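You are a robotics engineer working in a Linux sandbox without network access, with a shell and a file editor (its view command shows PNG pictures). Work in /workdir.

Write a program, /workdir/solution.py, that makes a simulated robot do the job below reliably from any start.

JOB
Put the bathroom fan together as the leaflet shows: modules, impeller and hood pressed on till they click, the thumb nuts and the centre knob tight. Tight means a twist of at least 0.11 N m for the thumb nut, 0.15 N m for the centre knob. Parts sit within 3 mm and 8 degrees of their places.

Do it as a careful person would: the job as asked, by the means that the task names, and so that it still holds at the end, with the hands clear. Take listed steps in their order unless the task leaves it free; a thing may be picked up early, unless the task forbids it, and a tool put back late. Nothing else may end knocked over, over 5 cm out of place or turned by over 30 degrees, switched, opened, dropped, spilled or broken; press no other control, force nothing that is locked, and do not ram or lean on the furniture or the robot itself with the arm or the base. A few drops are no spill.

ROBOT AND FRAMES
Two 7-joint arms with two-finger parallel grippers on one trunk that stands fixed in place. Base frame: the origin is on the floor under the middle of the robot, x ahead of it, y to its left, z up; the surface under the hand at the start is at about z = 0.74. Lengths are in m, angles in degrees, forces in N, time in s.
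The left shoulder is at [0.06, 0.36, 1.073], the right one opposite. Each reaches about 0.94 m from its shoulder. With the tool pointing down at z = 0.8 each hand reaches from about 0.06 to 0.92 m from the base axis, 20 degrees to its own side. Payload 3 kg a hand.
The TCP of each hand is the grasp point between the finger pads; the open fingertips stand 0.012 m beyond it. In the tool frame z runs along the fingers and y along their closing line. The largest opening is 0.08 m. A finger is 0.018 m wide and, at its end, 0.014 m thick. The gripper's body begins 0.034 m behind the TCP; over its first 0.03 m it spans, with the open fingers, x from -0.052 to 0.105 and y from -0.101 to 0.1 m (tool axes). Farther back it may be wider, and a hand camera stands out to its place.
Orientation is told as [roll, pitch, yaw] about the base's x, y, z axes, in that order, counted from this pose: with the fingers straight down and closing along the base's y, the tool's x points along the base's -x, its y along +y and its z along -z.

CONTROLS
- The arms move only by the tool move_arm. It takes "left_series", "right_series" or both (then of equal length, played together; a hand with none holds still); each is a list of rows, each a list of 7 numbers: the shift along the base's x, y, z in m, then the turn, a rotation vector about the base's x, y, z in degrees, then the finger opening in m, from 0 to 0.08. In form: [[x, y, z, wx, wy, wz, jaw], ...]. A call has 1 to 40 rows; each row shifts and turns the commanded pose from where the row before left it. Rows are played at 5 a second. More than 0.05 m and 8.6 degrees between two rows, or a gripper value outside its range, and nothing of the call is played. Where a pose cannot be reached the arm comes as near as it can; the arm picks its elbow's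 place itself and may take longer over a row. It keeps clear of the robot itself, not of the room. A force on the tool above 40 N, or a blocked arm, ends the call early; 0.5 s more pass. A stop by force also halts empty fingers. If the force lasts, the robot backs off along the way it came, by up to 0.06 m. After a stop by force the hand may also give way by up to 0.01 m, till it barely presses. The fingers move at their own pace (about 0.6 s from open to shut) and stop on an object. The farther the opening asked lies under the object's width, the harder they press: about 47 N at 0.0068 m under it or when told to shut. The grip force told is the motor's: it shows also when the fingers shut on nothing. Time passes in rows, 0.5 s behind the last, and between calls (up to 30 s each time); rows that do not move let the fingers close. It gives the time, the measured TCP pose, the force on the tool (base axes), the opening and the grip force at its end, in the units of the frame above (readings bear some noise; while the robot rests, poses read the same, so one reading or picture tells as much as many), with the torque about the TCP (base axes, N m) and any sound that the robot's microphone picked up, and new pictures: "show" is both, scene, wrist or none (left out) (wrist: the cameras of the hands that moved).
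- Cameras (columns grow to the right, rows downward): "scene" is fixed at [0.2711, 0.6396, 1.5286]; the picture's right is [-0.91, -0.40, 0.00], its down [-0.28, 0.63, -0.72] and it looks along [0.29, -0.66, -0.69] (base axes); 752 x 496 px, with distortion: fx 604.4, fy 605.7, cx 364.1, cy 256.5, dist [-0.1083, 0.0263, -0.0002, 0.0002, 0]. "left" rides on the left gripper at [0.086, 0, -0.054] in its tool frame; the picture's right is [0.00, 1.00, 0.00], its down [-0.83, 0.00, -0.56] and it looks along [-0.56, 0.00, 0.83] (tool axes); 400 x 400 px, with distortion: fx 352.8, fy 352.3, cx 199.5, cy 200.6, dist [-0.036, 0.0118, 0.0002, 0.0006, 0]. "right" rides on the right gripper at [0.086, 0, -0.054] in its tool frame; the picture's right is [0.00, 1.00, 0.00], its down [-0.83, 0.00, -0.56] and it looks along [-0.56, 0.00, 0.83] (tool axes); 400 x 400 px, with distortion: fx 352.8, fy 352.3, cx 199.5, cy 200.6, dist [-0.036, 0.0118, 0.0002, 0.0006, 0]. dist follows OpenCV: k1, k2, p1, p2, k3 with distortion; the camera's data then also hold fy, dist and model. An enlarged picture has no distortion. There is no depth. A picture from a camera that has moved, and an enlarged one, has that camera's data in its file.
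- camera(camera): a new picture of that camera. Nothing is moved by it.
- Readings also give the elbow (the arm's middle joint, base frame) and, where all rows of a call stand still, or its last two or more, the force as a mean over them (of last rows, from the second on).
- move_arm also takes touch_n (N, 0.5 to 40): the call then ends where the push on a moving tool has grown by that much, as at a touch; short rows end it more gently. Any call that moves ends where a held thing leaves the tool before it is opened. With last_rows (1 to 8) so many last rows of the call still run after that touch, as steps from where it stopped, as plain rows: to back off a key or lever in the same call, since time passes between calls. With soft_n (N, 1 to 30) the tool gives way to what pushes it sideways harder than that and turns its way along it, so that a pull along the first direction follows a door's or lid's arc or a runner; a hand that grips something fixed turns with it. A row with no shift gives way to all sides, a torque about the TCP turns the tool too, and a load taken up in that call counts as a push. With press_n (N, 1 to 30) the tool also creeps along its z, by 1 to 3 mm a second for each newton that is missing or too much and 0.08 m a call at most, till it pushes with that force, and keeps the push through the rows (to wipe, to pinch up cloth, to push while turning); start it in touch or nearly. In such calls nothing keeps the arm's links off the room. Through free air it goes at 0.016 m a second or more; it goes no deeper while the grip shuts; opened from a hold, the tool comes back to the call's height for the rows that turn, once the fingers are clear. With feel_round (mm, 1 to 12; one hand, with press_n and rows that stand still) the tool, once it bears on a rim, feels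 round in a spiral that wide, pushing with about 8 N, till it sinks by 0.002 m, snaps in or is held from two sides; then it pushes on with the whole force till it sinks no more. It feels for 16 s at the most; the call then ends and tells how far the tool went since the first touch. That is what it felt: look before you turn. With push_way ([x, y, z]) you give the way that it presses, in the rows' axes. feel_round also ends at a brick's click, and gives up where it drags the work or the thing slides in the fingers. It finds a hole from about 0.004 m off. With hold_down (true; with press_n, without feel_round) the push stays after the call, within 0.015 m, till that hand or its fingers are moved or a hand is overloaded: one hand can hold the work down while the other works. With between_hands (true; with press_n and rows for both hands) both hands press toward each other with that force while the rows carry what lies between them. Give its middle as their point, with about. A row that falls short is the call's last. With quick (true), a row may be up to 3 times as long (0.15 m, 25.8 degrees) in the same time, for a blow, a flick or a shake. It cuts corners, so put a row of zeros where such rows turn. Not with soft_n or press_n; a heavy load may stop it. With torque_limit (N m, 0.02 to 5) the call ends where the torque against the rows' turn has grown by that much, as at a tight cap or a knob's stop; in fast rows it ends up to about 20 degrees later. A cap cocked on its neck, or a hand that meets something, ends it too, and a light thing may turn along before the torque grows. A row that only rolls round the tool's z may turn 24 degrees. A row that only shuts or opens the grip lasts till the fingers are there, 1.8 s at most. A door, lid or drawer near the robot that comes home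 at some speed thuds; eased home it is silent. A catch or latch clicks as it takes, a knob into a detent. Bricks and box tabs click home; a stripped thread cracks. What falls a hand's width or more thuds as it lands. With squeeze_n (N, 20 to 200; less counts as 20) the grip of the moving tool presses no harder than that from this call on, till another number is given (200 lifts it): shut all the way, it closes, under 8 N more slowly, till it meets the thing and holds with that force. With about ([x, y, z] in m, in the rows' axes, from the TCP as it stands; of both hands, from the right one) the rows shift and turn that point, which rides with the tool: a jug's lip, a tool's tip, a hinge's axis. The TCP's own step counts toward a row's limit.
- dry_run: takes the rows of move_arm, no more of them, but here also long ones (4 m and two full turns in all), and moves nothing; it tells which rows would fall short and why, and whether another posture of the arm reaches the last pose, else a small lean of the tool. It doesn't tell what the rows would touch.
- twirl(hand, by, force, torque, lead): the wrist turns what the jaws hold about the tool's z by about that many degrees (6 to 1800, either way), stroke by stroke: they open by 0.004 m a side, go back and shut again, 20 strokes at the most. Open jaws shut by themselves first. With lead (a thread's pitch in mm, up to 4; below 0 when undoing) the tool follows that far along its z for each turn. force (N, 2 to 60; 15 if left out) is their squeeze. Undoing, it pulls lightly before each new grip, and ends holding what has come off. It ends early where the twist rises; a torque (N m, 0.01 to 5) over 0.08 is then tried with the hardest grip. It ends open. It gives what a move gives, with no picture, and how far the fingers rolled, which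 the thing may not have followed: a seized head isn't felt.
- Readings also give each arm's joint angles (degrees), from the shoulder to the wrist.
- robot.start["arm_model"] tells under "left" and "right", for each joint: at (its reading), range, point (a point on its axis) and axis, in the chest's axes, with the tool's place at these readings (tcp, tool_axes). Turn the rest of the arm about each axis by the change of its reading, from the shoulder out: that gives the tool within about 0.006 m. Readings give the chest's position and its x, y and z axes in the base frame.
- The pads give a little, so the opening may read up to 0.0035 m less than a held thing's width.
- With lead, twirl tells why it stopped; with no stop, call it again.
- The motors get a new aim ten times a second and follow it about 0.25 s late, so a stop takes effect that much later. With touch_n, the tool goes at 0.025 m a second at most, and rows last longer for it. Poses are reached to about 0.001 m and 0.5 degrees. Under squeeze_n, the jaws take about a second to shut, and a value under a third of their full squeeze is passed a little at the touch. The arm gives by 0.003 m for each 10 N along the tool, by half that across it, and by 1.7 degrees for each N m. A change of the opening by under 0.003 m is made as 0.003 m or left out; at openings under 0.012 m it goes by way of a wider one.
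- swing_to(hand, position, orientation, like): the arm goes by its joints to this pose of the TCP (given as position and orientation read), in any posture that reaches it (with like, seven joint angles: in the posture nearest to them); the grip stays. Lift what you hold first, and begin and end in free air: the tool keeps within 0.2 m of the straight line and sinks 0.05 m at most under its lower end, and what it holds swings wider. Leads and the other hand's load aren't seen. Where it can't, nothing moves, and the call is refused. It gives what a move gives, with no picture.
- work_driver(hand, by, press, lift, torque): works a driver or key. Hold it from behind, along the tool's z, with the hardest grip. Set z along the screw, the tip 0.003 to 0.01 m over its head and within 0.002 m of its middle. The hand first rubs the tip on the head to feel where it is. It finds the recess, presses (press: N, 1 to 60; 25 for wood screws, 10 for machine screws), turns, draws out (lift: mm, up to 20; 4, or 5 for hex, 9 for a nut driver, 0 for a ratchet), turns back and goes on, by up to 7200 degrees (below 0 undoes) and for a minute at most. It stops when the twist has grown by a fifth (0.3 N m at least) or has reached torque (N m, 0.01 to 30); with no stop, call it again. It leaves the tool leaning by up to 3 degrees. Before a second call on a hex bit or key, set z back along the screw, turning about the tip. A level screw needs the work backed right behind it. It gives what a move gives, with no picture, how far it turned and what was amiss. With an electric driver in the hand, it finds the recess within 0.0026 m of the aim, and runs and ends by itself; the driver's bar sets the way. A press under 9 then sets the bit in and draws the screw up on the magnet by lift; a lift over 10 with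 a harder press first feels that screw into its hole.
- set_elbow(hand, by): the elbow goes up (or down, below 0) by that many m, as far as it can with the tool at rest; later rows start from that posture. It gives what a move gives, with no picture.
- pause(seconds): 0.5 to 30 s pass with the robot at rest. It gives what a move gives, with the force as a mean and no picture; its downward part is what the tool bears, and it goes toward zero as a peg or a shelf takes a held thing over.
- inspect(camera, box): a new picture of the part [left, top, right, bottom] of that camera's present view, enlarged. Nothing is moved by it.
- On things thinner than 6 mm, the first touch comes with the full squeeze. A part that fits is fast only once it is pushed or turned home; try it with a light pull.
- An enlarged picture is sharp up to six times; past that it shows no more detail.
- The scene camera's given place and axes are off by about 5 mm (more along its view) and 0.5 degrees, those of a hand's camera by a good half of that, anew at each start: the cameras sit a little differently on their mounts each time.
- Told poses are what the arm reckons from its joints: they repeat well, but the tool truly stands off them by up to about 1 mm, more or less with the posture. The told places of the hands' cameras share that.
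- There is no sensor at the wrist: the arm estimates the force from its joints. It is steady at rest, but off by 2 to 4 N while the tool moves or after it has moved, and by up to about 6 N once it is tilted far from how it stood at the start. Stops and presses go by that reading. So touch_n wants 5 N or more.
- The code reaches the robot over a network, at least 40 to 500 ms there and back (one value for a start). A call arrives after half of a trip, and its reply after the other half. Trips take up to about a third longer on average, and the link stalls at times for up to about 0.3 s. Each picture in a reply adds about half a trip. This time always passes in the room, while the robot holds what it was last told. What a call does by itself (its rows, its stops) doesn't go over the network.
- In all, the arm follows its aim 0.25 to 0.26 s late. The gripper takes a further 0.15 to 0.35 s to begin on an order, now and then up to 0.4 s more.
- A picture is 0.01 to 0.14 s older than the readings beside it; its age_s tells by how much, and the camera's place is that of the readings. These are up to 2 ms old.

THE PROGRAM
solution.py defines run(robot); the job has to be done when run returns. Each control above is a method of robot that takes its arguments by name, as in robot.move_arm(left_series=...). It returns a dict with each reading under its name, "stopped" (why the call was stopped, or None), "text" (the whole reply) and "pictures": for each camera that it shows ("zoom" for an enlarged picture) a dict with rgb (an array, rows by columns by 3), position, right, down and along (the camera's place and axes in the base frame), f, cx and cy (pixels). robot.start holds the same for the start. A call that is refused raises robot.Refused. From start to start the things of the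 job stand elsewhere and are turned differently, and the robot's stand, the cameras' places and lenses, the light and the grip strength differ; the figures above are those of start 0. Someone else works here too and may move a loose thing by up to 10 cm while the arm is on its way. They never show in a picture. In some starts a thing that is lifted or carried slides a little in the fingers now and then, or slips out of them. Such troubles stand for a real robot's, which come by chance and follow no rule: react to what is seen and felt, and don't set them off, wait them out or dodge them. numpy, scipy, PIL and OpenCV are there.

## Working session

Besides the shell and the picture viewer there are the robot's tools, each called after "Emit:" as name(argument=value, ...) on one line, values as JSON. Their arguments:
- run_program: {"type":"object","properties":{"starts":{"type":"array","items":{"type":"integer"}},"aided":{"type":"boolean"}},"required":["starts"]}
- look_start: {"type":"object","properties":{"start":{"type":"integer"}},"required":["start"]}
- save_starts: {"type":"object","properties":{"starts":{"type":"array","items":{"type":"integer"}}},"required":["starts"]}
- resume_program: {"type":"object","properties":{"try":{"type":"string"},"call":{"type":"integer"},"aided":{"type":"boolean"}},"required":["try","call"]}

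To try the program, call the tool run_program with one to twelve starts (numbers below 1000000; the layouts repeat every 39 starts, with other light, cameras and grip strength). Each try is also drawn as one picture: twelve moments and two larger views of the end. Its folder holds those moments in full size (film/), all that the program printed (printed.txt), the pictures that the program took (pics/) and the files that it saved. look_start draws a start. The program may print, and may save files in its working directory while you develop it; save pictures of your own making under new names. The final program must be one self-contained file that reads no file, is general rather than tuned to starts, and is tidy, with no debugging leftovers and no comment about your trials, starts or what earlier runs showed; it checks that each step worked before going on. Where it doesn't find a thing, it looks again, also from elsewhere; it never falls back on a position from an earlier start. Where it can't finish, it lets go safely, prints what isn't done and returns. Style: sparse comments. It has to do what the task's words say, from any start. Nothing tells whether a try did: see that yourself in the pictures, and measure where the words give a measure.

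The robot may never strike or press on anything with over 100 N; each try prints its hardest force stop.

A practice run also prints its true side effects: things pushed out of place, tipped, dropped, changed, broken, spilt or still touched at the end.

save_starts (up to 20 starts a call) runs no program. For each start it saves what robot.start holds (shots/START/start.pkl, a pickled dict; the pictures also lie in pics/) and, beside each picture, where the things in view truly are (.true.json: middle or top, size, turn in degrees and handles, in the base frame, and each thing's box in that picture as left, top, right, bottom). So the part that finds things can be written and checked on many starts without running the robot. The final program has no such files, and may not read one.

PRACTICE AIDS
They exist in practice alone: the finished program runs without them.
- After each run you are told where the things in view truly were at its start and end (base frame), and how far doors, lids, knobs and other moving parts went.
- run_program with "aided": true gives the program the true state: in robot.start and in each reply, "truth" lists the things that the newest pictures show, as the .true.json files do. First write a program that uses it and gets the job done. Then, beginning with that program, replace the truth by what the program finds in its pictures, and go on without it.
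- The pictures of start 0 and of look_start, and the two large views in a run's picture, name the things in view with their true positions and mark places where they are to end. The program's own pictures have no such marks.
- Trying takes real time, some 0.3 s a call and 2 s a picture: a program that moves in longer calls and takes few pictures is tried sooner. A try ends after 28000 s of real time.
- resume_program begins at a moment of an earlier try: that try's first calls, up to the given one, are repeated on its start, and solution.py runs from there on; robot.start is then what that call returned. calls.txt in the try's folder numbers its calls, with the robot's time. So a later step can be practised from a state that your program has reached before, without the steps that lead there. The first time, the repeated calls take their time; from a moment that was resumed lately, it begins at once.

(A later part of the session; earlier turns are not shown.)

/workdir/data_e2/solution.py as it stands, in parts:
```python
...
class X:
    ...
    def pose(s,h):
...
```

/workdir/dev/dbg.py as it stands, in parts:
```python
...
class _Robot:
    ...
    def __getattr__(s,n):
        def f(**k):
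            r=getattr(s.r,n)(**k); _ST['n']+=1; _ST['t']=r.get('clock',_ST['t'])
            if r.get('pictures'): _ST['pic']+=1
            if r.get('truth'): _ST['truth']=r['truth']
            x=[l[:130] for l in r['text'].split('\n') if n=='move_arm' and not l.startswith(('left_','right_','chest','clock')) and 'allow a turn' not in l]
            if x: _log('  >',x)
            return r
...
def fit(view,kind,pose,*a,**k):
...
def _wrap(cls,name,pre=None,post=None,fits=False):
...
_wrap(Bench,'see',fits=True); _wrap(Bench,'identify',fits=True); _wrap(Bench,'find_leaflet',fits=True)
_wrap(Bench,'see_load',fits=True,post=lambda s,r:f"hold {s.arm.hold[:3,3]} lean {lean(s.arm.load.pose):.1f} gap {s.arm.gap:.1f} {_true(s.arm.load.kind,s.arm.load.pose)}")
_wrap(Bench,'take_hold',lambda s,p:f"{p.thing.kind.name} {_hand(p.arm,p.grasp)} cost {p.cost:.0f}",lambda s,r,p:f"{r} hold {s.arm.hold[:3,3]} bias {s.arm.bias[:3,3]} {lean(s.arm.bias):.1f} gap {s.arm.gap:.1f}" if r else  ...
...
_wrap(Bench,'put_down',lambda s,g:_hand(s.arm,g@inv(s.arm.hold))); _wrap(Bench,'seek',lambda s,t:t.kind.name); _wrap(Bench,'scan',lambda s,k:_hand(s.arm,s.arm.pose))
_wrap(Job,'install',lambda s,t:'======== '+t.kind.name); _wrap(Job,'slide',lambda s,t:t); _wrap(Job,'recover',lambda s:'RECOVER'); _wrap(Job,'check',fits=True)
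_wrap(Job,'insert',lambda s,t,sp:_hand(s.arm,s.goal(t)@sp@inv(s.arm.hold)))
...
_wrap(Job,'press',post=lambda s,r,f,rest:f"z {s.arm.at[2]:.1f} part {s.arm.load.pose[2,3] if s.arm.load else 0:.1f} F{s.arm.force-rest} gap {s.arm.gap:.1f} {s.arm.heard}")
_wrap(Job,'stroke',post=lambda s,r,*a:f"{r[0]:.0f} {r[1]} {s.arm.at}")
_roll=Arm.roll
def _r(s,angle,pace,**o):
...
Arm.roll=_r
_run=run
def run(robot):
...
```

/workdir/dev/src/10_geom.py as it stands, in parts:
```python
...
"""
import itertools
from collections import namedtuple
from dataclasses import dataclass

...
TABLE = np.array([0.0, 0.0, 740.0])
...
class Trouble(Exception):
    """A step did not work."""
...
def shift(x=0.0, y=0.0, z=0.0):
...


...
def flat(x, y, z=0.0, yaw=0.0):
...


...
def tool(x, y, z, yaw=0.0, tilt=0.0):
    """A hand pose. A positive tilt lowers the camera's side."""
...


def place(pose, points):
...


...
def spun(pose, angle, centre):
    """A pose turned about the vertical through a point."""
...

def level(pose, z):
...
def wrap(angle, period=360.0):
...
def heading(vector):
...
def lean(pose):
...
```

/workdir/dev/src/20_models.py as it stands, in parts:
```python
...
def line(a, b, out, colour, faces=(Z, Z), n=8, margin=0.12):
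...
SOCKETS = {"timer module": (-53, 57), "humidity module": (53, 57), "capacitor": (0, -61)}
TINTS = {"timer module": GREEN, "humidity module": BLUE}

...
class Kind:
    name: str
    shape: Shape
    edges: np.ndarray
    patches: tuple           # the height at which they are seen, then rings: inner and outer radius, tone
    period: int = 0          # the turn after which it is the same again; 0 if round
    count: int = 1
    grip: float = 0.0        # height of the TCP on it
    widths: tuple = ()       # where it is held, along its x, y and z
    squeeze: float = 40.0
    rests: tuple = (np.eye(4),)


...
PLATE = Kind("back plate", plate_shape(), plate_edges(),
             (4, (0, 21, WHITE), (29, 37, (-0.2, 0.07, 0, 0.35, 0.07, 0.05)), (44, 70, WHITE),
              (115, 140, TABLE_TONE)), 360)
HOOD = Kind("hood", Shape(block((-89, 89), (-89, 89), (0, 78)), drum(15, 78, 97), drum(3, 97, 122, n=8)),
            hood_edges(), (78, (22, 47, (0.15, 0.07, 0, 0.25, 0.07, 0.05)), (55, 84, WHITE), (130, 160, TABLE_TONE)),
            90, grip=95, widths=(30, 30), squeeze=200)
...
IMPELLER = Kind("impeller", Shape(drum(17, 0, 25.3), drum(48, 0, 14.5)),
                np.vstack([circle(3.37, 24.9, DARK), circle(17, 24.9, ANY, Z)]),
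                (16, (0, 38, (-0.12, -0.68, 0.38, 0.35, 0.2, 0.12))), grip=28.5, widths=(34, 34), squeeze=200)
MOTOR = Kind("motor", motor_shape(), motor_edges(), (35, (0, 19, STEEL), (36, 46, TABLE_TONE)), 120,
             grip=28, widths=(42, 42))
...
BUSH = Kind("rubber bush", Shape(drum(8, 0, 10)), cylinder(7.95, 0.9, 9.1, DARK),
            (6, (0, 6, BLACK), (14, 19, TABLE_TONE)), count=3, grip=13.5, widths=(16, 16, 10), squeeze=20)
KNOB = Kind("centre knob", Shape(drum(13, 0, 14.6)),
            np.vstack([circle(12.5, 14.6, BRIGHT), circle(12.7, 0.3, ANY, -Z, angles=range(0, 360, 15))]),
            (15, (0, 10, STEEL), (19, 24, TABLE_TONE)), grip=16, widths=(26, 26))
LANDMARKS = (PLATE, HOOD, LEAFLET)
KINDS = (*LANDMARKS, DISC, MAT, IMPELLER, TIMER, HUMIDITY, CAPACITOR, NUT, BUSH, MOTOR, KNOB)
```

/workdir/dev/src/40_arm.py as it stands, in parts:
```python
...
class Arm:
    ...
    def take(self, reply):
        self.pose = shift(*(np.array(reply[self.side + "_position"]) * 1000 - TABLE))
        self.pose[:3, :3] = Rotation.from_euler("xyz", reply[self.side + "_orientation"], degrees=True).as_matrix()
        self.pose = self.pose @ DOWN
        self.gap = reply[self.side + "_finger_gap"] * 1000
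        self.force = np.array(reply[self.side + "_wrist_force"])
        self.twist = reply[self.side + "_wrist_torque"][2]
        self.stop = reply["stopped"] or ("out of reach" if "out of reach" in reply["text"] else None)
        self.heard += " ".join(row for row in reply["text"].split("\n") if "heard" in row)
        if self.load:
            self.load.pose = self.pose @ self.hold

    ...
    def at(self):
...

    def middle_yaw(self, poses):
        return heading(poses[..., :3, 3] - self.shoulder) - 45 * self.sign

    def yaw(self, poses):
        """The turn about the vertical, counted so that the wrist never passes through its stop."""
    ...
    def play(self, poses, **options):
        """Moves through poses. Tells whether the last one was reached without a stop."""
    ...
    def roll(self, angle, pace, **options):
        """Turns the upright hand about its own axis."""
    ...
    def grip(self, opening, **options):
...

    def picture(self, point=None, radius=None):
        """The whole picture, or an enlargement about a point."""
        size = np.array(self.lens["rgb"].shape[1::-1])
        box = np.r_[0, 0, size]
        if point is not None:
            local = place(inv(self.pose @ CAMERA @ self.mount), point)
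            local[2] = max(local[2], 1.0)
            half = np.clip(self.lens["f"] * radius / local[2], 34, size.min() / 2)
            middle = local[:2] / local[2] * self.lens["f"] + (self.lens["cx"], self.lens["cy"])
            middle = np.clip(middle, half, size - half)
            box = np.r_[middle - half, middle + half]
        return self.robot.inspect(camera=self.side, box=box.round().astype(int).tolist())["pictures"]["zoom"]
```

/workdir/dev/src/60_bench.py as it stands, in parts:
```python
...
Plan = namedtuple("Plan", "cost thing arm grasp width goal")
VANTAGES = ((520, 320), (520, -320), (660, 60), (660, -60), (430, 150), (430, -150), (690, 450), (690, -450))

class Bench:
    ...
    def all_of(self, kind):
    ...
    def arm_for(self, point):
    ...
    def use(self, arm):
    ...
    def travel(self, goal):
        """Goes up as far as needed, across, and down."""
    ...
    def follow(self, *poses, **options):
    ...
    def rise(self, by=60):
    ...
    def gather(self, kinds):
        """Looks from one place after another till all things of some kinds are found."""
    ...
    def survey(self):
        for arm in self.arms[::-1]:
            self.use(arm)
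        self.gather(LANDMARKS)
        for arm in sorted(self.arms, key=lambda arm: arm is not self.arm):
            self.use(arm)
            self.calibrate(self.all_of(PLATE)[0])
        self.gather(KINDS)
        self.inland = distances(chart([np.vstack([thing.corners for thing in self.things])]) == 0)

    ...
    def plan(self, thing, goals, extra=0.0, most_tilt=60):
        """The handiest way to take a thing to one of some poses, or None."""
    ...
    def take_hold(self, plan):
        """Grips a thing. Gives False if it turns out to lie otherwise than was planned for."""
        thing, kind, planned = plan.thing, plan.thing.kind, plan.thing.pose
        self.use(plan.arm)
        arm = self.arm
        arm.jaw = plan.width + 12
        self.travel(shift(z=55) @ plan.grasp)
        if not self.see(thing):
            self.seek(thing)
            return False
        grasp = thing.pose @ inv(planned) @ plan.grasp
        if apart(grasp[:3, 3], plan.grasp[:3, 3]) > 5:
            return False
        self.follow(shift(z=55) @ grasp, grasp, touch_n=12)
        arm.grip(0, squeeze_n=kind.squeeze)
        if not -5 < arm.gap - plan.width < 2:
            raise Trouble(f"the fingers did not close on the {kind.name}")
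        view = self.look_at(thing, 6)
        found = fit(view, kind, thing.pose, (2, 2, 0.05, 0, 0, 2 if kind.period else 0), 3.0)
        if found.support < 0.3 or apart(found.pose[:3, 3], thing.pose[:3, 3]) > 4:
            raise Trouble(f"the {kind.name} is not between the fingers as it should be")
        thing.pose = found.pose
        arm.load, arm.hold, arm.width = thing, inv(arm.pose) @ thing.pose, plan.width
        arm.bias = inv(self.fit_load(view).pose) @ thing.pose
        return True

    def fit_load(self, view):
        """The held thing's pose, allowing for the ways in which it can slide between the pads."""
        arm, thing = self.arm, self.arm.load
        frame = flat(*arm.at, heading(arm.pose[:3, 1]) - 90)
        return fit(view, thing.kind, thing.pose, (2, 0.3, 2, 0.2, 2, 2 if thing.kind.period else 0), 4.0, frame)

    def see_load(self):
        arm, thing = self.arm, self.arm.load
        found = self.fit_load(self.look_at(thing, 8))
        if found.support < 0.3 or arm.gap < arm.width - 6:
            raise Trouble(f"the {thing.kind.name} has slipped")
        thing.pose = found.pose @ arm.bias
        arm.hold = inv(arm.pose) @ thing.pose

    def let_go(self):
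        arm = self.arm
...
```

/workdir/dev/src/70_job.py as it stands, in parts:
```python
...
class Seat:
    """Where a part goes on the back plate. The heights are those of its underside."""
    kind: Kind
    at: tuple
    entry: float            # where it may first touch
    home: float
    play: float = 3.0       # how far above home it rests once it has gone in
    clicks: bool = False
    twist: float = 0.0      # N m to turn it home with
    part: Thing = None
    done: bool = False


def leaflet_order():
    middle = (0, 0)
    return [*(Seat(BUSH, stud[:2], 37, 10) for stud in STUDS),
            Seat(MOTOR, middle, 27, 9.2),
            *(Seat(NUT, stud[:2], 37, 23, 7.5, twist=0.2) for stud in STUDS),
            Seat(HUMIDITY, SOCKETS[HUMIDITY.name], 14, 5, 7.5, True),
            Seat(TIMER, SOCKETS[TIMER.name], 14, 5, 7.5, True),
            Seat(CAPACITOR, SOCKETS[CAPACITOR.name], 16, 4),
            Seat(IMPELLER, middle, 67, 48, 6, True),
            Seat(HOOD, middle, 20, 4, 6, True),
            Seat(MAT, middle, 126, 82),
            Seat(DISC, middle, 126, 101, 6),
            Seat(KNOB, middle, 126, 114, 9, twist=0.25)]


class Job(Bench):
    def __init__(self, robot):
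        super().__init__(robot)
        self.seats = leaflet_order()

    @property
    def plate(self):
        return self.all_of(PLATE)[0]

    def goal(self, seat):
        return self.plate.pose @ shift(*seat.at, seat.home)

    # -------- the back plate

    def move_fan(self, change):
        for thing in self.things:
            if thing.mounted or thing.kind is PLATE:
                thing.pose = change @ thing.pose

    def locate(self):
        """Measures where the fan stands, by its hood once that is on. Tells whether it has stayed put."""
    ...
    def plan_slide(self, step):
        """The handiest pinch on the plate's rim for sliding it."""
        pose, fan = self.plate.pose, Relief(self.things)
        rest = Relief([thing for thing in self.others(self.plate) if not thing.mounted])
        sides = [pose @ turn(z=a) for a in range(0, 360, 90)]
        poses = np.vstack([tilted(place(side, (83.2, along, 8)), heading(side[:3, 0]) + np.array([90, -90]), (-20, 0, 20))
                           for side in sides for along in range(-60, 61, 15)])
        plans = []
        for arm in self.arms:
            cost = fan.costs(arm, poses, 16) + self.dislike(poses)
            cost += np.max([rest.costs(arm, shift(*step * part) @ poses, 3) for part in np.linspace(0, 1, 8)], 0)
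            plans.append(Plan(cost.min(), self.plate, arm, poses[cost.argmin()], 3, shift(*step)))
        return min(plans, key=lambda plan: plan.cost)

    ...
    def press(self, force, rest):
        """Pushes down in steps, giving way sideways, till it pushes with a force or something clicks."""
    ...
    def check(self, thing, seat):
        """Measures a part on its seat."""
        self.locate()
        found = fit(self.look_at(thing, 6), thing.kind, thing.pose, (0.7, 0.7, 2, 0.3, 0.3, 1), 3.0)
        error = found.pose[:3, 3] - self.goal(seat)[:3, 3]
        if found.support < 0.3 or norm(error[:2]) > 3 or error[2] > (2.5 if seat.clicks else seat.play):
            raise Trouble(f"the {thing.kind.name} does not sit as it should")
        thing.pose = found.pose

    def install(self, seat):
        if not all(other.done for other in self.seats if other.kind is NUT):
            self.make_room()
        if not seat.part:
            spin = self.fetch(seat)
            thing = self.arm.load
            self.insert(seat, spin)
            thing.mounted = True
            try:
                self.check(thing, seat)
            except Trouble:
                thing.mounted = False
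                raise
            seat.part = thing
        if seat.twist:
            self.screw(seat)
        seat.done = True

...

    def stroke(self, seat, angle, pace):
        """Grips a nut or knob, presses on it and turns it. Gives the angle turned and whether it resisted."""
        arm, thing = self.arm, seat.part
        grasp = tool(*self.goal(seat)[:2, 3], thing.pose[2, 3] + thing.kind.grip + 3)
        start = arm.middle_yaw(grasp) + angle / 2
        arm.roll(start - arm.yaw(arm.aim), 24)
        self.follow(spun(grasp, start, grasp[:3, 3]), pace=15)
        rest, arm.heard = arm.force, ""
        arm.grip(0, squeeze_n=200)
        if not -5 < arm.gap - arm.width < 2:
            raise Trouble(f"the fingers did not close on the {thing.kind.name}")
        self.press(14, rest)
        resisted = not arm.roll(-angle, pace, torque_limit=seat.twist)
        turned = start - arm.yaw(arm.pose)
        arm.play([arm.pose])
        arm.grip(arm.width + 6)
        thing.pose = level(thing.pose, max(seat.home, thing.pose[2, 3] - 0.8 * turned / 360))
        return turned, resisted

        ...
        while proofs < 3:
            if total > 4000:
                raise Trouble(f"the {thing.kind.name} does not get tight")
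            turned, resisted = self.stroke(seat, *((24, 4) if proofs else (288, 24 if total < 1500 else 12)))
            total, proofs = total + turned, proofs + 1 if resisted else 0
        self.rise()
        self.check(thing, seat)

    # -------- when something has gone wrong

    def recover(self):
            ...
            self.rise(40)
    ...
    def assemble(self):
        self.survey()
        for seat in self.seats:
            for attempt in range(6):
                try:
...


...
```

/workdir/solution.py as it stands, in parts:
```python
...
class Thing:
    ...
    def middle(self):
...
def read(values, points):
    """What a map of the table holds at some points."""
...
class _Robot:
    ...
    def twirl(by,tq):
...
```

```bash
cd /workdir; ls runs/028_start5/x_*bush*; grep -n 'bush\|feel' runs/028_start5/log.txt | sed -n 4,60p | grep -v '> \[' | cut -c1-140; python3 mont.py tmp/m.png 4 0.7 $(ls runs/028_start5/x_*bush* | grep -v identify | head -12)
```

```text
runs/028_start5/x_0055_identify_bush.jpg
runs/028_start5/x_0056_identify_bush.jpg
runs/028_start5/x_0057_identify_bush.jpg
runs/028_start5/x_0058_identify_bush.jpg
runs/028_start5/x_0064_identify_bush.jpg
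runs/028_start5/x_0065_identify_bush.jpg
runs/028_start5/x_0066_identify_bush.jpg
runs/028_start5/x_0067_identify_bush.jpg
runs/028_start5/x_0076_identify_bush.jpg
runs/028_start5/x_0099_see_bush.jpg
runs/028_start5/x_0102_take_hold_bush.jpg
runs/028_start5/x_0105_see_load_bush.jpg
runs/028_start5/x_0113_check_bush.jpg
runs/028_start5/x_0115_see_bush.jpg
runs/028_start5/x_0118_take_hold_bush.jpg
runs/028_start5/x_0121_see_load_bush.jpg
runs/028_start5/x_0126_see_load_bush.jpg
runs/028_start5/x_0131_see_load_bush.jpg
runs/028_start5/x_0136_see_load_bush.jpg
runs/028_start5/x_0141_see_load_bush.jpg
runs/028_start5/x_0150_check_bush.jpg
runs/028_start5/x_0153_see_bush.jpg
runs/028_start5/x_0156_take_hold_bush.jpg
runs/028_start5/x_0159_see_load_bush.jpg
runs/028_start5/x_0164_see_load_bush.jpg
runs/028_start5/x_0173_check_bush.jpg
35:  66.2 #58   identify rubber bush 0.42/33 [446.7 151.9   0. ] y0 l0 err[ 20.7 -50.1   0. ] tilt0
40:  73.1 #64   identify rubber bush 0.33/58 [ 705.8 -193.     0. ] y0 l0 err[324.8 -81.    0. ] tilt0
41:  73.1 #65   identify rubber bush 0.20/40 [595.6 163.    0. ] y0 l0 err[74.6 75.   0. ] tilt0
42:  73.1 #66   identify rubber bush 0.24/58 [ 706.1 -193.8    0. ] y0 l0 err[325.1 -81.8   0. ] tilt0
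43:  73.1 #67   identify rubber bush 0.10/58 [ 716.3 -220.9   -0. ] y0 l0 err[ 335.3 -108.9   -0. ] tilt0
51:  76.8 #76   identify rubber bush 1.00/63 [ 380.8 -112.6   -0. ] y0 l0 err[-0.2 -0.6 -0. ] tilt0
61:  87.0 #88  install ======== rubber bush
65: 103.2 #97   take_hold rubber bush r[ 380.8 -112.6   13.5] y60 t0 cost 13
66: 107.0 #99    see rubber bush 1.00/58 [ 380.8 -112.6   -0. ] y0 l0 err[-0.2 -0.6 -0. ] tilt0
67: 111.9 #102   take_hold rubber bush 0.68/31 [ 380.9 -113.     0.5] y-0 l1 err[-0.2 -1.1  0.5] tilt0
71: 115.0 #105    see_load rubber bush 0.68/31 [614.  -30.3  66.9] y-15 l2 err[-0.1 -0.4 -0.1] tilt0
74: 119.0 #107    feel True z 22.8 part 9.0 F[ 0.8 -1.2  1.6] gap 15.3
77: 122.6 #113   check rubber bush 1.00/54 [612.4 -31.2  10.3] y-15 l0 err[-0.6 -0.2  0.3] tilt0
78: 122.6 #113  install ======== rubber bush
79: 122.6 #113   take_hold rubber bush r[520.7  87.3  13.5] y90 t0 cost 3
80: 126.0 #115    see rubber bush 1.00/58 [520.2  88.    0. ] y0 l0 err[-0.8 -0.   0. ] tilt0
81: 131.4 #118   take_hold rubber bush 0.45/29 [519.4  88.6   0.2] y0 l1 err[-0.6  0.5  0.2] tilt0
85: 133.6 #121    see_load rubber bush 0.72/29 [529.9  15.4  67.1] y0 l2 err[-1.1  0.2 -0.9] tilt0
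88: 136.6 #123    feel True z 50.4 part 36.1 F[-0.7 -1.2  1.5] gap 12.8
90: 138.2 #126    see_load rubber bush 0.76/29 [529.7  15.7  67.5] y0 l2 err[-1.3  0.6 -0.5] tilt0
93: 141.4 #128    feel True z 50.4 part 36.4 F[ 1.  -1.2  2.7] gap 12.8
95: 143.0 #131    see_load rubber bush 0.71/31 [531.5  16.4  66.4] y-0 l2 err[-1.4  1.2 -0.6] tilt0
98: 145.9 #133    feel True z 50.2 part 35.8 F[ 0.2 -1.1  0.3] gap 12.8
100: 147.5 #136    see_load rubber bush 0.80/30 [531.2  17.2  67.5] y0 l2 err[-1.8  0.  -0.5] tilt1
103: 150.5 #138    feel True z 49.4 part 35.7 F[-0.4 -1.6  0.6] gap 12.8
105: 152.0 #141    see_load rubber bush 0.77/30 [530.3  17.6  67.2] y1 l1 err[-1.7  0.5 -0.8] tilt2
108: 156.1 #143    feel True z 23.3 part 9.4 F[ 0.8 -1.5  2.4] gap 14.4
111: 160.5 #150   check rubber bush 0.96/55 [530.9  16.9   9.9] y0 l0 err[-1.1 -0.1 -0.1] tilt0
112: 160.5 #150  install ======== rubber bush
113: 160.5 #150   take_hold rubber bush l[426.1 201.9  13.5] y-110 t0 cost 6
114: 171.0 #153    see rubber bush 1.00/58 [425.9 201.7  -0. ] y0 l0 err[-0.1 -0.3 -0. ] tilt0
115: 175.8 #156   take_hold rubber bush 0.58/31 [425.2 202.6   0.6] y-0 l2 err[-0.7  0.7  0.6] tilt0
119: 179.1 #159    see_load rubber bush 0.71/31 [530.8 -78.6  67.4] y15 l1 err[-1.2 -1.5 -0.6] tilt0
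122: 182.1 #161    feel True z 50.3 part 35.6 F[ 0.8 -0.3 -0.1] gap 13.0
124: 183.6 #164    see_load rubber bush 0.55/31 [530.4 -77.9  67.6] y15 l2 err[-1.5 -1.7 -0.4] tilt6
127: 187.7 #166    feel True z 23.9 part 9.7 F[ 0.   0.1 -0.1] gap 14.4
130: 191.9 #173   check rubber bush 0.96/55 [532.1 -77.3   9.7] y15 l0 err[-0.9 -0.3 -0.3] tilt0
141: 208.1 #184    feel True z 35.6 part 7.6 F[-0.7  1.3 -1.7] gap 40.9
155: 228.7 #201    feel True z 42.0 part 27.3 F[ 0.3 -0.3  0.2] gap 18.4
216: 413.6 #348    feel True z 41.4 part 27.4 F[ 1.8 -0.8  3.1] gap 19.1
267: 553.3 #459    feel True z 41.4 part 27.1 F[ 0.6 -0.8  1. ] gap 19.1
359: 822.8 #678    feel True z 16.9 part 11.2 F[0.  0.1 0.5] gap 34.9
369: 841.3 #690    feel True z 30.3 part 1.5 F[ 1.   0.9 -0.3] gap 35.1
380: 859.5 #704    feel True z 43.5 part 10.1 F[-0.4  0.7 -4.4] gap 21.1
400: 886.6 #731    feel True z 41.9 part 8.9 F[-0.5 -0.3 -3.8] gap 21.2
```

View /workdir/tmp/m.png

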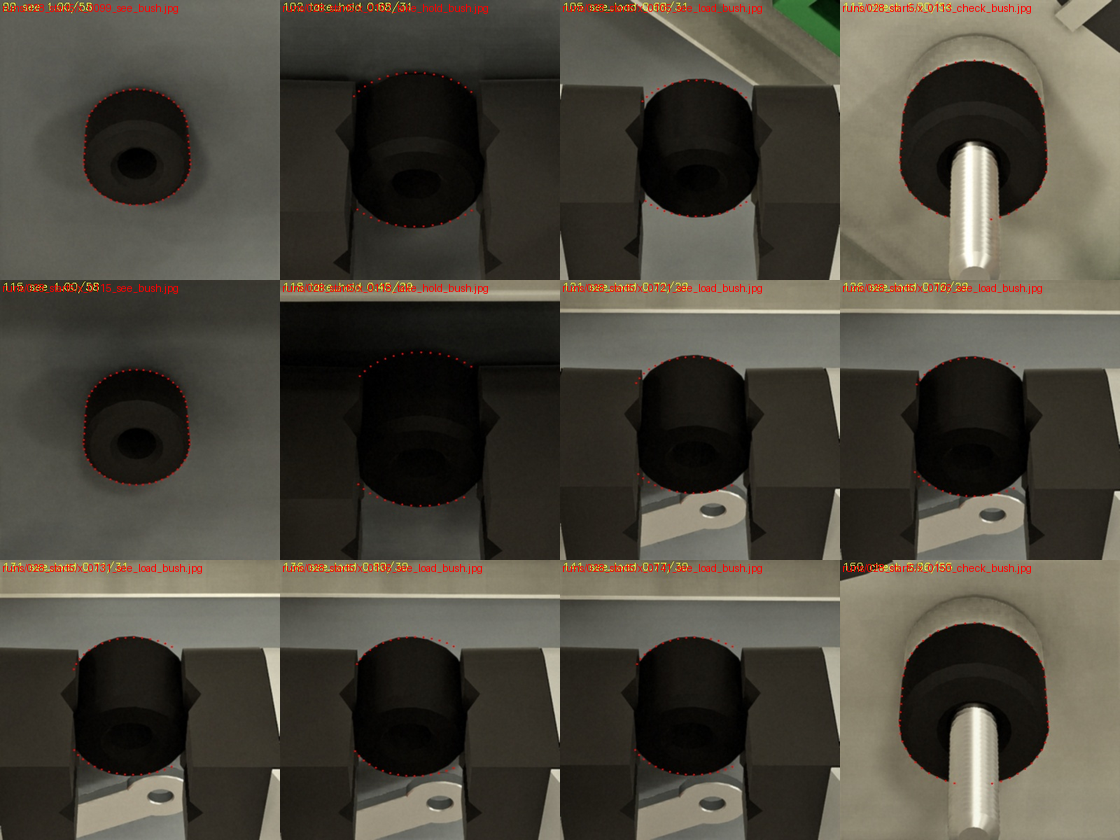

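```bash
cd /workdir; sed -n 61,147p runs/028_start5/log.txt | grep 'hold \[\|plate\|insert\|motor' | cut -c1-140
```

```text
  94.5 #90    see back plate 0.93/139 [559.2 -50.2  -0. ] y-90 l0 err[-0.8 -0.2  0.5] tilt0
 103.2 #97    see back plate 0.95/134 [558.6 -30.9  -0. ] y-89 l0 err[-0.4 -0.9  0.5] tilt0
 111.9 #102   take_hold True hold [-0.9  0.1 13. ] bias [ 0.2  0.3 -0.5] 1.2 gap 13.7
 111.9 #102   insert r[613.1 -30.9  23. ] y46 t0
 115.0 #104    see back plate 0.99/212 [558.4 -31.    0. ] y-89 l0 err[-0.6 -1.   0.5] tilt0
 115.0 #105    see_load hold [-1.6  0.1 13.8] lean 0.4 gap 13.7 err[ 0.3 -0.  -0.6] tilt0
 122.6 #112    see back plate 1.00/212 [557.7 -31.9   0. ] y-90 l0 err[-0.3 -0.9  0.5] tilt0
 131.4 #118   take_hold True hold [-1.2  0.7 13.7] bias [-0.   0.3 -0.2] 1.3 gap 12.8
 131.4 #118   insert r[530.6  14.3  23.7] y90 t0
 133.6 #120    see back plate 0.98/229 [557.8 -31.5  -0. ] y-90 l0 err[-0.2 -0.5  0.5] tilt0
 133.6 #121    see_load hold [-1.7  0.9 14.3] lean 0.2 gap 12.8 err[-1.1  0.7 -1.2] tilt0
 138.2 #125    see back plate 0.98/230 [557.9 -31.2  -0. ] y-90 l0 err[-1.1 -0.2  0.5] tilt0
 138.2 #126    see_load hold [-1.7  1.1 14. ] lean 0.4 gap 12.8 err[-1.3  1.  -0.7] tilt0
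 143.0 #130    see back plate 0.97/237 [558.1 -31.    0. ] y-90 l0 err[-0.9 -1.   0.5] tilt0
 143.0 #131    see_load hold [-2.2  1.3 14.3] lean 1.0 gap 12.8 err[-1.4  1.7 -0.8] tilt0
 147.5 #135    see back plate 0.99/232 [558.5 -30.7   0. ] y-90 l0 err[-0.5 -0.7  0.5] tilt0
 147.5 #136    see_load hold [-1.5  1.2 13.6] lean 0.4 gap 12.8 err[-1.9  0.5 -0.7] tilt1
 152.0 #140    see back plate 0.98/229 [558.8 -30.5   0. ] y-90 l0 err[-0.2 -0.5  0.5] tilt0
 152.0 #141    see_load hold [-2.   1.2 13.9] lean 0.1 gap 12.8 err[-1.7  0.9 -1. ] tilt2
 160.5 #149    see back plate 0.98/230 [558.8 -30.4   0. ] y-90 l0 err[-1.2 -0.4  0.5] tilt0
 175.8 #156   take_hold True hold [ 0.3 -0.9 14.3] bias [-0.  -0.4 -0.6] 2.0 gap 13.1
 175.8 #156   insert l[532.3 -78.5  24.3] y-95 t0
 179.1 #158    see back plate 0.99/219 [558.5 -30.2  -0. ] y-90 l0 err[-1.5 -0.2  0.5] tilt0
 179.1 #159    see_load hold [-0.8 -0.9 14.7] lean 0.6 gap 13.1 err[-1.1 -2.1 -1.2] tilt0
 183.6 #163    see back plate 1.00/219 [558.8 -30.4   0. ] y-90 l0 err[-1.2 -0.4  0.5] tilt0
 183.6 #164    see_load hold [-1.2 -0.8 14.2] lean 0.4 gap 13.0 err[-1.5 -2.3 -1. ] tilt6
 191.9 #172    see back plate 1.00/222 [559.2 -29.2  -0. ] y-90 l0 err[-0.8 -0.2  0.5] tilt0
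 191.9 #173  install ======== motor
 194.4 #175   see back plate 1.00/334 [559.  -29.3  -0. ] y-90 l0 err[-1.  -0.3  0.5] tilt0
 194.4 #175   take_hold motor l[571.  159.7  28. ] y-80 t0 cost 13
 197.1 #177    see motor 0.62/168 [570.5 160.2   0. ] y-1 l0 err[-0.5 -0.8 -0.2] tilt0
 201.5 #180   take_hold motor 0.76/94 [569.9 158.8   0.5] y-1 l2 err[-1.2 -1.2  0.2] tilt0
 201.5 #180   take_hold True hold [ 0.1 -0.5 27.9] bias [-0.   1.  -0.4] 2.1 gap 41.0
 201.5 #180   insert l[559.5 -28.9  37. ] y-49 t0
 204.2 #182    see_load motor 0.67/93 [559.6 -30.8  57.1] y29 l3 err[-0.2 -0.7 -0.1] tilt0
 204.2 #182    see_load hold [-0.1 -0.2 28. ] lean 0.5 gap 41.0 err[-0.  -0.7 -0.6] tilt0
 212.6 #190    see back plate 0.97/260 [559.1 -29.    0. ] y-90 l0 err[-0.9 -1.   0.5] tilt0
 212.6 #191   check motor 0.77/154 [559.3 -28.7   9.1] y30 l0 err[-1.  -0.5  0.9] tilt0
```

```bash
cd /workdir; for r in 022 023 025 026 027; do echo == $r; tail -32 runs/${r}_start5/printed.txt | cut -c1-170 | grep -v '^see\|^in ' | tail -16; done; ls start0/pics pics | head -30
```

```text
== 022
   shove [556.3 -37.9  76.2] [-0.2 -0.2  6.2] 32.9 
   shove [556.3 -37.9  76.1] [-0.4  1.4 12.3] 32.9 
   shove [556.4 -38.1  76. ] [-0.8  1.  17.4] 32.9 
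   shove [556.2 -37.8  75. ] [-1.6 -0.2 19.7] 32.9 heard: snap
[-1.51  0.46 47.76] yaw 10.21 lean 0.64
cal [-1.45  0.16  0.09] [-0.42 -0.15 -0.17] [556.82 -39.03   0.06] yaw -100.90 lean 0.01 0.1405125836207977
grip r 338.3 [ 621.1 -288.1   96. ] [-0.2, 0.0, 0.0] F [ 0.6 -0.8  0.9] T [0.2, 0.11, -0.09] gap 29.0 49.6 []
lifted r 340.0 [ 620.4 -287.6  189.9] [-0.3, 0.0, 0.1] F [-0.8 -1.6 -1.7] T [0.18, 0.01, -0.03] gap 29.0 48.9 []
touch r 345.7 [556.4 -38.9 101.3] [-0.2, -0.2, -21.9] F [ 0.1 -0.8  0.7] T [0.13, 0.13, 0.03] gap 29.0 48.6 ["stopped in row 1 (right hand): the force on the tool changed
[0.18 0.69 5.1 ] yaw -0.34 lean 0.20
   shove [556.1 -38.9 101.2] [ 0.2 -1.2  4.8] 29.0 
   shove [556.1 -38.8 101.1] [-0.7 -2.1 10.7] 29.0 
   shove [556.2 -38.9 101.1] [-0.7 -1.8 16.1] 29.0 
   shove [556.3 -38.7 100. ] [-1.7 -0.3 20.1] 29.0 heard: snap
[-0.1   0.92  3.8 ] yaw -0.34 lean 0.41
[[0.9999921192244405, 0.002916689911065873, -0.002693401005234717, -1.4484701505203468], [-0.0028968931808771095, 0.9999689759557678, 0.00732496661231005, 0.1648276439570
== 023
grip r 417.8 [ 474.1 -457.7   16. ] [0.2, 0.2, 0.0] F [-0.7 -1.1  1.7] T [0.16, 0.09, 0.07] gap 24.8 37.0 []
H [-2.08  0.64 16.42] yaw 127.00 lean 179.72
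touch r 425.8 [555.2 -39.8 154.3] [-0.1, -0.6, -0.1] F [-0.2  0.9  4.9] T [0.29, 0.08, 0.02] gap 24.7 35.4 ["stopped in row 1 (right hand): the force on the tool changed 
[  0.06   0.68 137.9 ] yaw 153.80 lean 0.85
roll -20 6 437.5 [554.5 -39.9 153.5] [0.1, -0.2, 79.6] [-0.3 -0.2  0.5] [0.02, 0.08, 0.09] 0.0 37.3 [] [('plate', -101.0), ('motor', 19.0), ('r mat', 76.0), ('eller', -91
roll -20 6 439.3 [554.5 -39.9 152.8] [-0.1, 0.3, -40.2] [ 0.7  0.  -0.3] [0.19, 0.2, 0.02] 0.0 37.2 [] [('plate', -101.0), ('motor', 19.0), ('r mat', 76.0), ('eller', -91
roll -20 6 451.5 [554.4 -39.5 152.3] [0.2, -0.5, 80.1] [ 1.3 -0.8  0.5] [0.23, 0.28, 0.05] 0.0 28.6 [] [('plate', -101.0), ('motor', 19.0), ('r mat', 76.0), ('eller', -91
roll -20 6 454.1 [554.6 -39.5 151. ] [0.4, -0.2, -39.9] [-0.6 -1.8  0.9] [0.32, 0.15, -0.01] 0.0 27.9 [] [('plate', -101.0), ('motor', 19.0), ('r mat', 76.0), ('eller', -
roll -20 6 466.0 [555.4 -40.4 151. ] [0.0, -0.2, 79.9] [-0.7 -0.9 -0.9] [0.27, 0.12, -0.01] 0.0 28.6 [] [('plate', -101.0), ('motor', 19.0), ('r mat', 76.0), ('eller', -9
roll -20 6 468.2 [554.7 -40.2 150.4] [-0.2, -0.1, -40.0] [ 0.1 -1.6 -1.4] [0.25, 0.12, 0.02] 0.0 28.4 [] [('plate', -101.0), ('motor', 19.0), ('r mat', 76.0), ('eller', -
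roll -20 6 480.6 [554.5 -39.5 149.3] [0.1, -0.2, 80.4] [-0.9  0.   0. ] [0.09, 0.09, 0.06] 0.0 24.8 [] [('plate', -101.0), ('motor', 19.0), ('r mat', 76.0), ('eller', -91
roll -20 6 482.5 [554.7 -39.3 148.6] [0.2, -0.1, -40.0] [-0.3 -1.4  1.2] [0.23, 0.12, 0.15] 0.0 25.0 [] [('plate', -101.0), ('motor', 19.0), ('r mat', 76.0), ('eller', -9
roll -20 6 494.8 [555.  -40.  148.3] [-0.1, 0.1, 80.2] [-0.8 -1.8  1.7] [0.12, -0.02, 0.06] 0.0 29.2 [] [('plate', -101.0), ('motor', 19.0), ('r mat', 76.0), ('eller', -9
roll -20 6 497.0 [554.9 -39.5 147.8] [-0.1, 0.0, -39.8] [-0.8 -1.3 -0.2] [0.28, -0.05, 0.1] 0.0 28.8 [] [('plate', -101.0), ('motor', 19.0), ('r mat', 76.0), ('eller', -9
roll -20 6 509.0 [554.9 -40.1 146.9] [-0.1, -0.1, 79.7] [-0.2 -0.6  1.2] [0.27, 0.16, 0.06] 0.0 28.3 [] [('plate', -101.0), ('motor', 19.0), ('r mat', 76.0), ('eller', -9
roll -20 6 510.7 [555.3 -40.  147. ] [0.1, 0.2, -40.5] [-1.4  0.2 -0.4] [0.03, 0.0, 0.02] 0.0 28.4 [] [('plate', -101.0), ('motor', 19.0), ('r mat', 76.0), ('eller', -91.
== 025
cal [-1.19  0.13  0.11] [-0.42 -0.17 -0.1 ] [559.11 -50.48   0.  ] yaw -89.84 lean 0.00 0.11388029128418725
Traceback (most recent call last):
  File "solution.py", line 510, in run
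    R.go(R.facing(G,d,yaw,tilt)); keep('leaflet',R.look())
    ~~~~^^^^^^^^^^^^^^^^^^^^^^^^
  File "solution.py", line 440, in go
    raise Trouble(f"the {self.side} hand was stopped on its way: {self.note}")
<run_path>.Trouble: the right hand was stopped on its way: right hand out of reach, approached as far as the arm can: row 23 (row 23: the arm is stretched; short by 0.013
== 026
-24.5 37.0 19.2 0.24 17.8 [] [('plate', -101.0), ('b nut', -135.0)]
-27.5 36.9 17.2 0.16 17.8 [] [('plate', -101.0), ('b nut', -137.0)]
-30.4 36.8 17.9 0.13 17.8 [] [('plate', -101.0), ('b nut', -140.0)]
-33.1 36.7 13.8 0.33 17.8 [] [('plate', -101.0), ('b nut', -142.0)]
-36.1 36.7 16.2 0.52 17.8 [] [('plate', -101.0), ('b nut', -144.0)]
-39.2 36.5 15.1 0.22 18.0 [] [('plate', -101.0), ('b nut', -146.0)]
-42.3 35.9 15.4 0.33 18.4 [] [('plate', -101.0), ('b nut', -146.0)]
-45.3 35.6 15.0 0.3 18.5 [] [('plate', -101.0), ('b nut', -146.0)]
-48.4 35.4 12.4 0.3 18.7 [] [('plate', -101.0), ('b nut', -146.0)]
-51.6 35.2 16.2 0.24 18.7 [] [('plate', -101.0), ('b nut', -149.0)]
-54.7 35.2 17.5 0.04 18.7 [] [('plate', -101.0), ('b nut', -152.0)]
-57.7 35.2 14.9 0.02 18.7 [] [('plate', -101.0), ('b nut', -155.0)]
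-60.7 35.2 13.6 0.03 18.7 [] [('plate', -101.0), ('b nut', -158.0)]
-63.6 35.2 13.8 0.1 18.7 [] [('plate', -101.0), ('b nut', -161.0)]
-66.8 35.2 15.7 0.08 18.7 [] [('plate', -101.0), ('b nut', -165.0)]
-69.6 35.2 14.7 -0.02 18.7 [] [('plate', -101.0), ('b nut', -167.0)]
== 027
-9.6 41.2 7.6 0.12 17.5 [] [('plate', -101.0, 0.758), ('b nut', -167.0, 0.769)]
-19.2 41.2 6.7 0.08 17.5 [] [('plate', -109.0, 0.758), ('b nut', -175.0, 0.769)]
-29.4 41.2 7.4 0.09 17.5 [] [('plate', -118.0, 0.758), ('b nut', 175.0, 0.769)]
-39.2 41.2 6.8 0.04 17.5 [] [('plate', -128.0, 0.758), ('b nut', 166.0, 0.769)]
-49.4 41.2 6.0 0.35 17.5 [] [('plate', -138.0, 0.758), ('b nut', 156.0, 0.769)]
-59.1 41.2 7.8 0.29 17.5 [] [('plate', -147.0, 0.758), ('b nut', 146.0, 0.769)]
-139.2 41.2 8.6 -0.01 17.6 [] [('plate', 135.0, 0.758), ('b nut', 68.0, 0.769)]
-139.3 41.3 1.5 -0.04 17.6 [] [('plate', 134.0, 0.758), ('b nut', 68.0, 0.769)]
-139.7 41.4 -4.6 -0.07 17.6 [] [('plate', 134.0, 0.759), ('b nut', 67.0, 0.769)]
-139.7 45.1 -4.6 0.03 17.6 [] [('plate', 133.0, 0.761), ('b nut', 66.0, 0.773)]
-139.8 48.1 -4.7 -0.14 17.5 [] [('plate', 132.0, 0.763), ('b nut', 65.0, 0.776)]
pics:

start0/pics:
000_left.json
000_left.png
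000_right.json
000_right.png
000_scene.json
000_scene.png
```

```bash
cd /workdir; python3 - <<'E'
import re
def sub(f,a,b):
    s=open(f).read(); assert s.count(a)==1,(f,a,s.count(a)); open(f,'w').write(s.replace(a,b))
M='dev/src/20_models.py'; A='dev/src/40_arm.py'; B='dev/src/60_bench.py'; J='dev/src/70_job.py'
sub(M,"    squeeze: float = 40.0\n","    squeeze: float = 40.0\n    pinch: float = 0.0       # the opening to close to, for what would be squashed\n")
sub(M,"widths=(16, 16, 10), squeeze=20)","widths=(16, 16, 10),\n            pinch=14.3)")
sub(A,'''    def picture(self''','''    def twirl(self, angle, torque):
        """Screws what is between the fingers down. Gives the angle turned and whether the torque was reached."""
        reply = self.robot.twirl(hand=self.side, by=angle, torque=torque, lead=PITCH)
        self.take(reply)
        self.aim, self.jaw = self.pose, self.gap
        rolled = re.search(r"fingers rolled: (-?[\\d.]+)", reply["text"])
        return float(rolled[1]) if rolled else 0.0, "twist" in (self.stop or "")

    def picture(self''')
sub(A,"        self.twist = reply[self.side + \"_wrist_torque\"][2]\n","")
sub('dev/src/10_geom.py',"import itertools\n","import itertools\nimport re\n")
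sub(M,"TINTS = {","PITCH = 0.8\nTINTS = {")
sub(B,"VANTAGES = ((520, 320), (520, -320), (660, 60), (660, -60), (430, 150), (430, -150), (690, 450), (690, -450))",
 "VANTAGES = ((660, -60), (520, -320), (520, 320), (430, 150), (660, 60), (430, -150), (690, 450), (690, -450))")
sub(B,'''        for arm in self.arms[::-1]:
            self.use(arm)
        self.gather(LANDMARKS)''','''        for arm in self.arms:
            self.use(arm)
        self.gather(LANDMARKS)''')
sub(B,'''        arm.grip(0, squeeze_n=kind.squeeze)''','''        arm.grip(kind.pinch and kind.pinch - kind.widths[0] + plan.width, squeeze_n=kind.squeeze)''')
sub(B,'''        found = fit(view, kind, thing.pose, (2, 2, 0.05, 0, 0, 2 if kind.period else 0), 3.0)
''','''        spread = (0 if kind.pinch else 2, 2, 0, 0, 0, 2 if kind.period else 0)
        found = fit(view, kind, thing.pose, spread, 3.0, arm.level_frame)
''')
sub(B,'''        arm, thing = self.arm, self.arm.load
        frame = flat(*arm.at, heading(arm.pose[:3, 1]) - 90)
        return fit(view, thing.kind, thing.pose, (2, 0.3, 2, 0.2, 2, 2 if thing.kind.period else 0), 4.0, frame)
''','''        thing = self.arm.load
        spread = (2, 0.3, 2, 0.2, 2, 2 if thing.kind.period else 0)
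        return fit(view, thing.kind, thing.pose, spread, 4.0, self.arm.level_frame)
''')
sub(B,'''        thing.pose = found.pose @ arm.bias
        arm.hold = inv(arm.pose) @ thing.pose
''','''        pose = found.pose @ arm.bias
        if norm(place(pose, thing.kind.shape.middle * Z) - thing.middle) > 1.5 or lean(inv(thing.pose) @ pose) > 2.5:
            thing.pose, arm.hold = pose, inv(arm.pose) @ pose
''')
sub(A,'''    def middle_yaw(self''','''    @property
    def level_frame(self):
        """A level frame at the TCP with y along the fingers' closing line."""
        return flat(*self.at, heading(self.pose[:3, 1]) - 90)

    def middle_yaw(self''')
s=open(J).read()
a=s.index("    def stroke(self"); b=s.index("    # -------- when something")
s=s[:a]+'''    def straddle(self, seat, yaw):
        """Brings the open fingers round a nut or knob on its thread."""
        thing = seat.part
        grasp = tool(*self.goal(seat)[:2, 3], thing.pose[2, 3] + thing.kind.grip + 1.5, yaw)
        self.follow(grasp, pace=15)

    def tighten(self, seat):
        """Turns on while pressing down, which keeps the fan from turning along."""
        arm = self.arm
        self.straddle(seat, arm.yaw(arm.aim))
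        rest, arm.heard = arm.force, ""
        arm.grip(0, squeeze_n=200)
        if not -5 < arm.gap - arm.width < 2:
            raise Trouble(f"the fingers did not close on the {seat.kind.name}")
        self.press(16, rest)
        arm.roll(-18, 4)
        arm.play([arm.pose])
        arm.grip(arm.width + 9)

    def screw(self, seat):
        thing = seat.part
        self.use(self.arm_for(thing.middle))
        arm = self.arm
        arm.width = thing.kind.widths[0]
        arm.jaw = arm.width + 9
        above = tool(*thing.middle[:2], thing.pose[2, 3] + 75)
        self.travel(spun(above, arm.middle_yaw(above), thing.middle))
        self.locate()
        for _ in range(8):
            self.straddle(seat, arm.yaw(arm.aim))
            rolled, seated = arm.twirl(800, 0.06)
            thing.pose = level(thing.pose, max(seat.home, thing.pose[2, 3] - PITCH * rolled / 360))
            if seated:
                break
        else:
            raise Trouble(f"the {thing.kind.name} does not draw in")
        for _ in range(2):
            self.tighten(seat)
            if arm.twirl(8, seat.twist)[1]:
                break
        self.rise()
        self.check(thing, seat)

'''+s[b:]
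open(J,'w').write(s)
sub(J,"    twist: float = 0.0      # N m to turn it home with\n","    twist: float = 0.0      # N m that it has to bear once it is tight\n    base: Kind = PLATE      # what it is lined up with\n")
sub(J,"twist=0.2)","twist=0.13)")
sub(J,'''            Seat(IMPELLER, middle, 67, 48, 6, True),''','''            Seat(IMPELLER, middle, 67, 48, 6, True, base=MOTOR),''')
sub(J,'''126, 82),''','''126, 82, base=HOOD),''')
sub(J,'''126, 101, 6),''','''126, 101, 6, base=HOOD),''')
sub(J,'''9, twist=0.25)]''','''9, twist=0.17, base=HOOD)]''')
sub(J,'''        return self.plate.pose @ shift(*seat.at, seat.home)''','''        base = self.all_of(seat.base)[0].pose
        return flat(*base[:2, 3], 0, heading(base[:3, 0])) @ shift(*seat.at, seat.home)''')
sub(J,'''        if found.support < 0.3 or norm(error[:2]) > 3 or error[2] > (2.5 if seat.clicks else seat.play):
            raise Trouble(f"the {thing.kind.name} does not sit as it should")
        thing.pose = found.pose
''','''        if found.support > 0.3 and norm(error[:2]) < 3 and error[2] < seat.play:
            thing.pose = found.pose
        elif not seat.clicks:
            raise Trouble(f"the {thing.kind.name} does not sit as it should")
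''')
D='dev/dbg.py'
sub(D,'''_wrap(Job,'stroke',post=lambda s,r,*a:f"{r[0]:.0f} {r[1]} {s.arm.at}")''','''_wrap(Arm,'twirl',post=lambda s,r,*a:f"{a} {r} {s.at} y{s.yaw(s.pose):.0f} {s.stop if not r[1] else ''} {s.heard}")
def _rel(job,seat):
    a=job.arm; a.picture(a.at,30)
    P=[t for t in _ST['truth'] if 'plate' in t['name'] or ('hood' in t['name'] and seat.kind is KNOB)]; N=[t for t in _ST['truth'] if t['name']==seat.kind.name]
    if not P or not N: return ''
    N=min(N,key=lambda t:norm(np.array(t['centre'])*1000-TABLE-a.at)); return f"fan {P[0]['yaw']} rel {wrap(N['yaw']-P[0]['yaw']):.0f} z {N['centre'][2]}"
_wrap(Job,'tighten',_rel,lambda s,r,t:_rel(s,t)+f" tcp {s.arm.at[2]:.1f} {s.arm.heard}")
def _save(job,seat):
    st=dict(things=[(t.kind.name,t.pose,t.mounted) for t in job.things],arms=[(a.mount,a.aim,a.jaw) for a in job.arms],arm=job.arms.index(job.arm),
      seats=[(t.done,job.things.index(t.part) if t.part in job.things else None) for t in job.seats],inland=cv2.resize(job.inland,None,fx=.2,fy=.2).astype(np.uint8))
    pickle.dump(st,open(f"state_{_ST['n']}.pkl",'wb')); return '======== '+seat.kind.name
def _load(job,st):
    K={k.name:k for k in KINDS}; job.things=[Thing(K[n],p,m) for n,p,m in st['things']]; job.arm=job.arms[st['arm']]
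    for a,(m,aim,jaw) in zip(job.arms,st['arms']): a.mount,a.aim,a.jaw=m,aim,jaw
    for t,(d,p) in zip(job.seats,st['seats']): t.done,t.part=d,(None if p is None else job.things[p])
    job.inland=cv2.resize(st['inland'],None,fx=5,fy=5).astype(np.float32)''')
sub(D,"_wrap(Job,'install',lambda s,t:'======== '+t.kind.name)","_wrap(Job,'install',lambda s,t:_save(s,t))")
s=open(D).read(); a=s.index("_roll=Arm.roll"); b=s.index("_run=run"); s=s[:a]+s[b:]
s=s.replace("and 'allow a turn' not in l]","and 'allow a turn' not in l and 'as much as was asked' not in l]")
s=s.replace('''f"hold {s.arm.hold[:3,3]} lean''','''f"hold {s.arm.hold[:3,3]} seen {(inv(s.arm.pose)@_ST['last'][2].pose@s.arm.bias)[:3,3]} lean''')
open(D,'w').write(s)
sub(J,'''        for seat in self.seats:
            for attempt in range(6):''','''        for seat in self.seats:
            for attempt in range(6):''')
E
cat > dev/resume.sh <<'E'
#!/bin/bash
# usage: resume.sh run call [extra files]  -> builds a solution that continues from the saved state
cd /workdir; r=$1; c=$2; shift 2; dev/build.sh dbg.py "$@"
python3 - <<P >> solution.py
import base64,zlib
b=base64.b64encode(zlib.compress(open('runs/$r/state_$c.pkl','rb').read())).decode()
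print(f"""
import base64,zlib
def _survey(job):
    _load(job,pickle.loads(zlib.decompress(base64.b64decode('{b}')))); _ST['n']=$c
Job.survey=_survey
_inst=Job.install
Job.install=lambda s,t: None if t.done else _inst(s,t)
""")
P
E
chmod +x dev/resume.sh; dev/build.sh dbg.py; grep -n "twist" solution.py | head -20
```

```text
641:        return float(rolled[1]) if rolled else 0.0, "twist" in (self.stop or "")
1069:    twist: float = 0.0      # N m that it has to bear once it is tight
1079:            *(Seat(NUT, stud[:2], 37, 23, 7.5, twist=0.13) for stud in STUDS),
1087:            Seat(KNOB, middle, 126, 114, 9, twist=0.17, base=HOOD)]
1275:        if seat.twist:
1319:            if arm.twirl(8, seat.twist)[1]:
```

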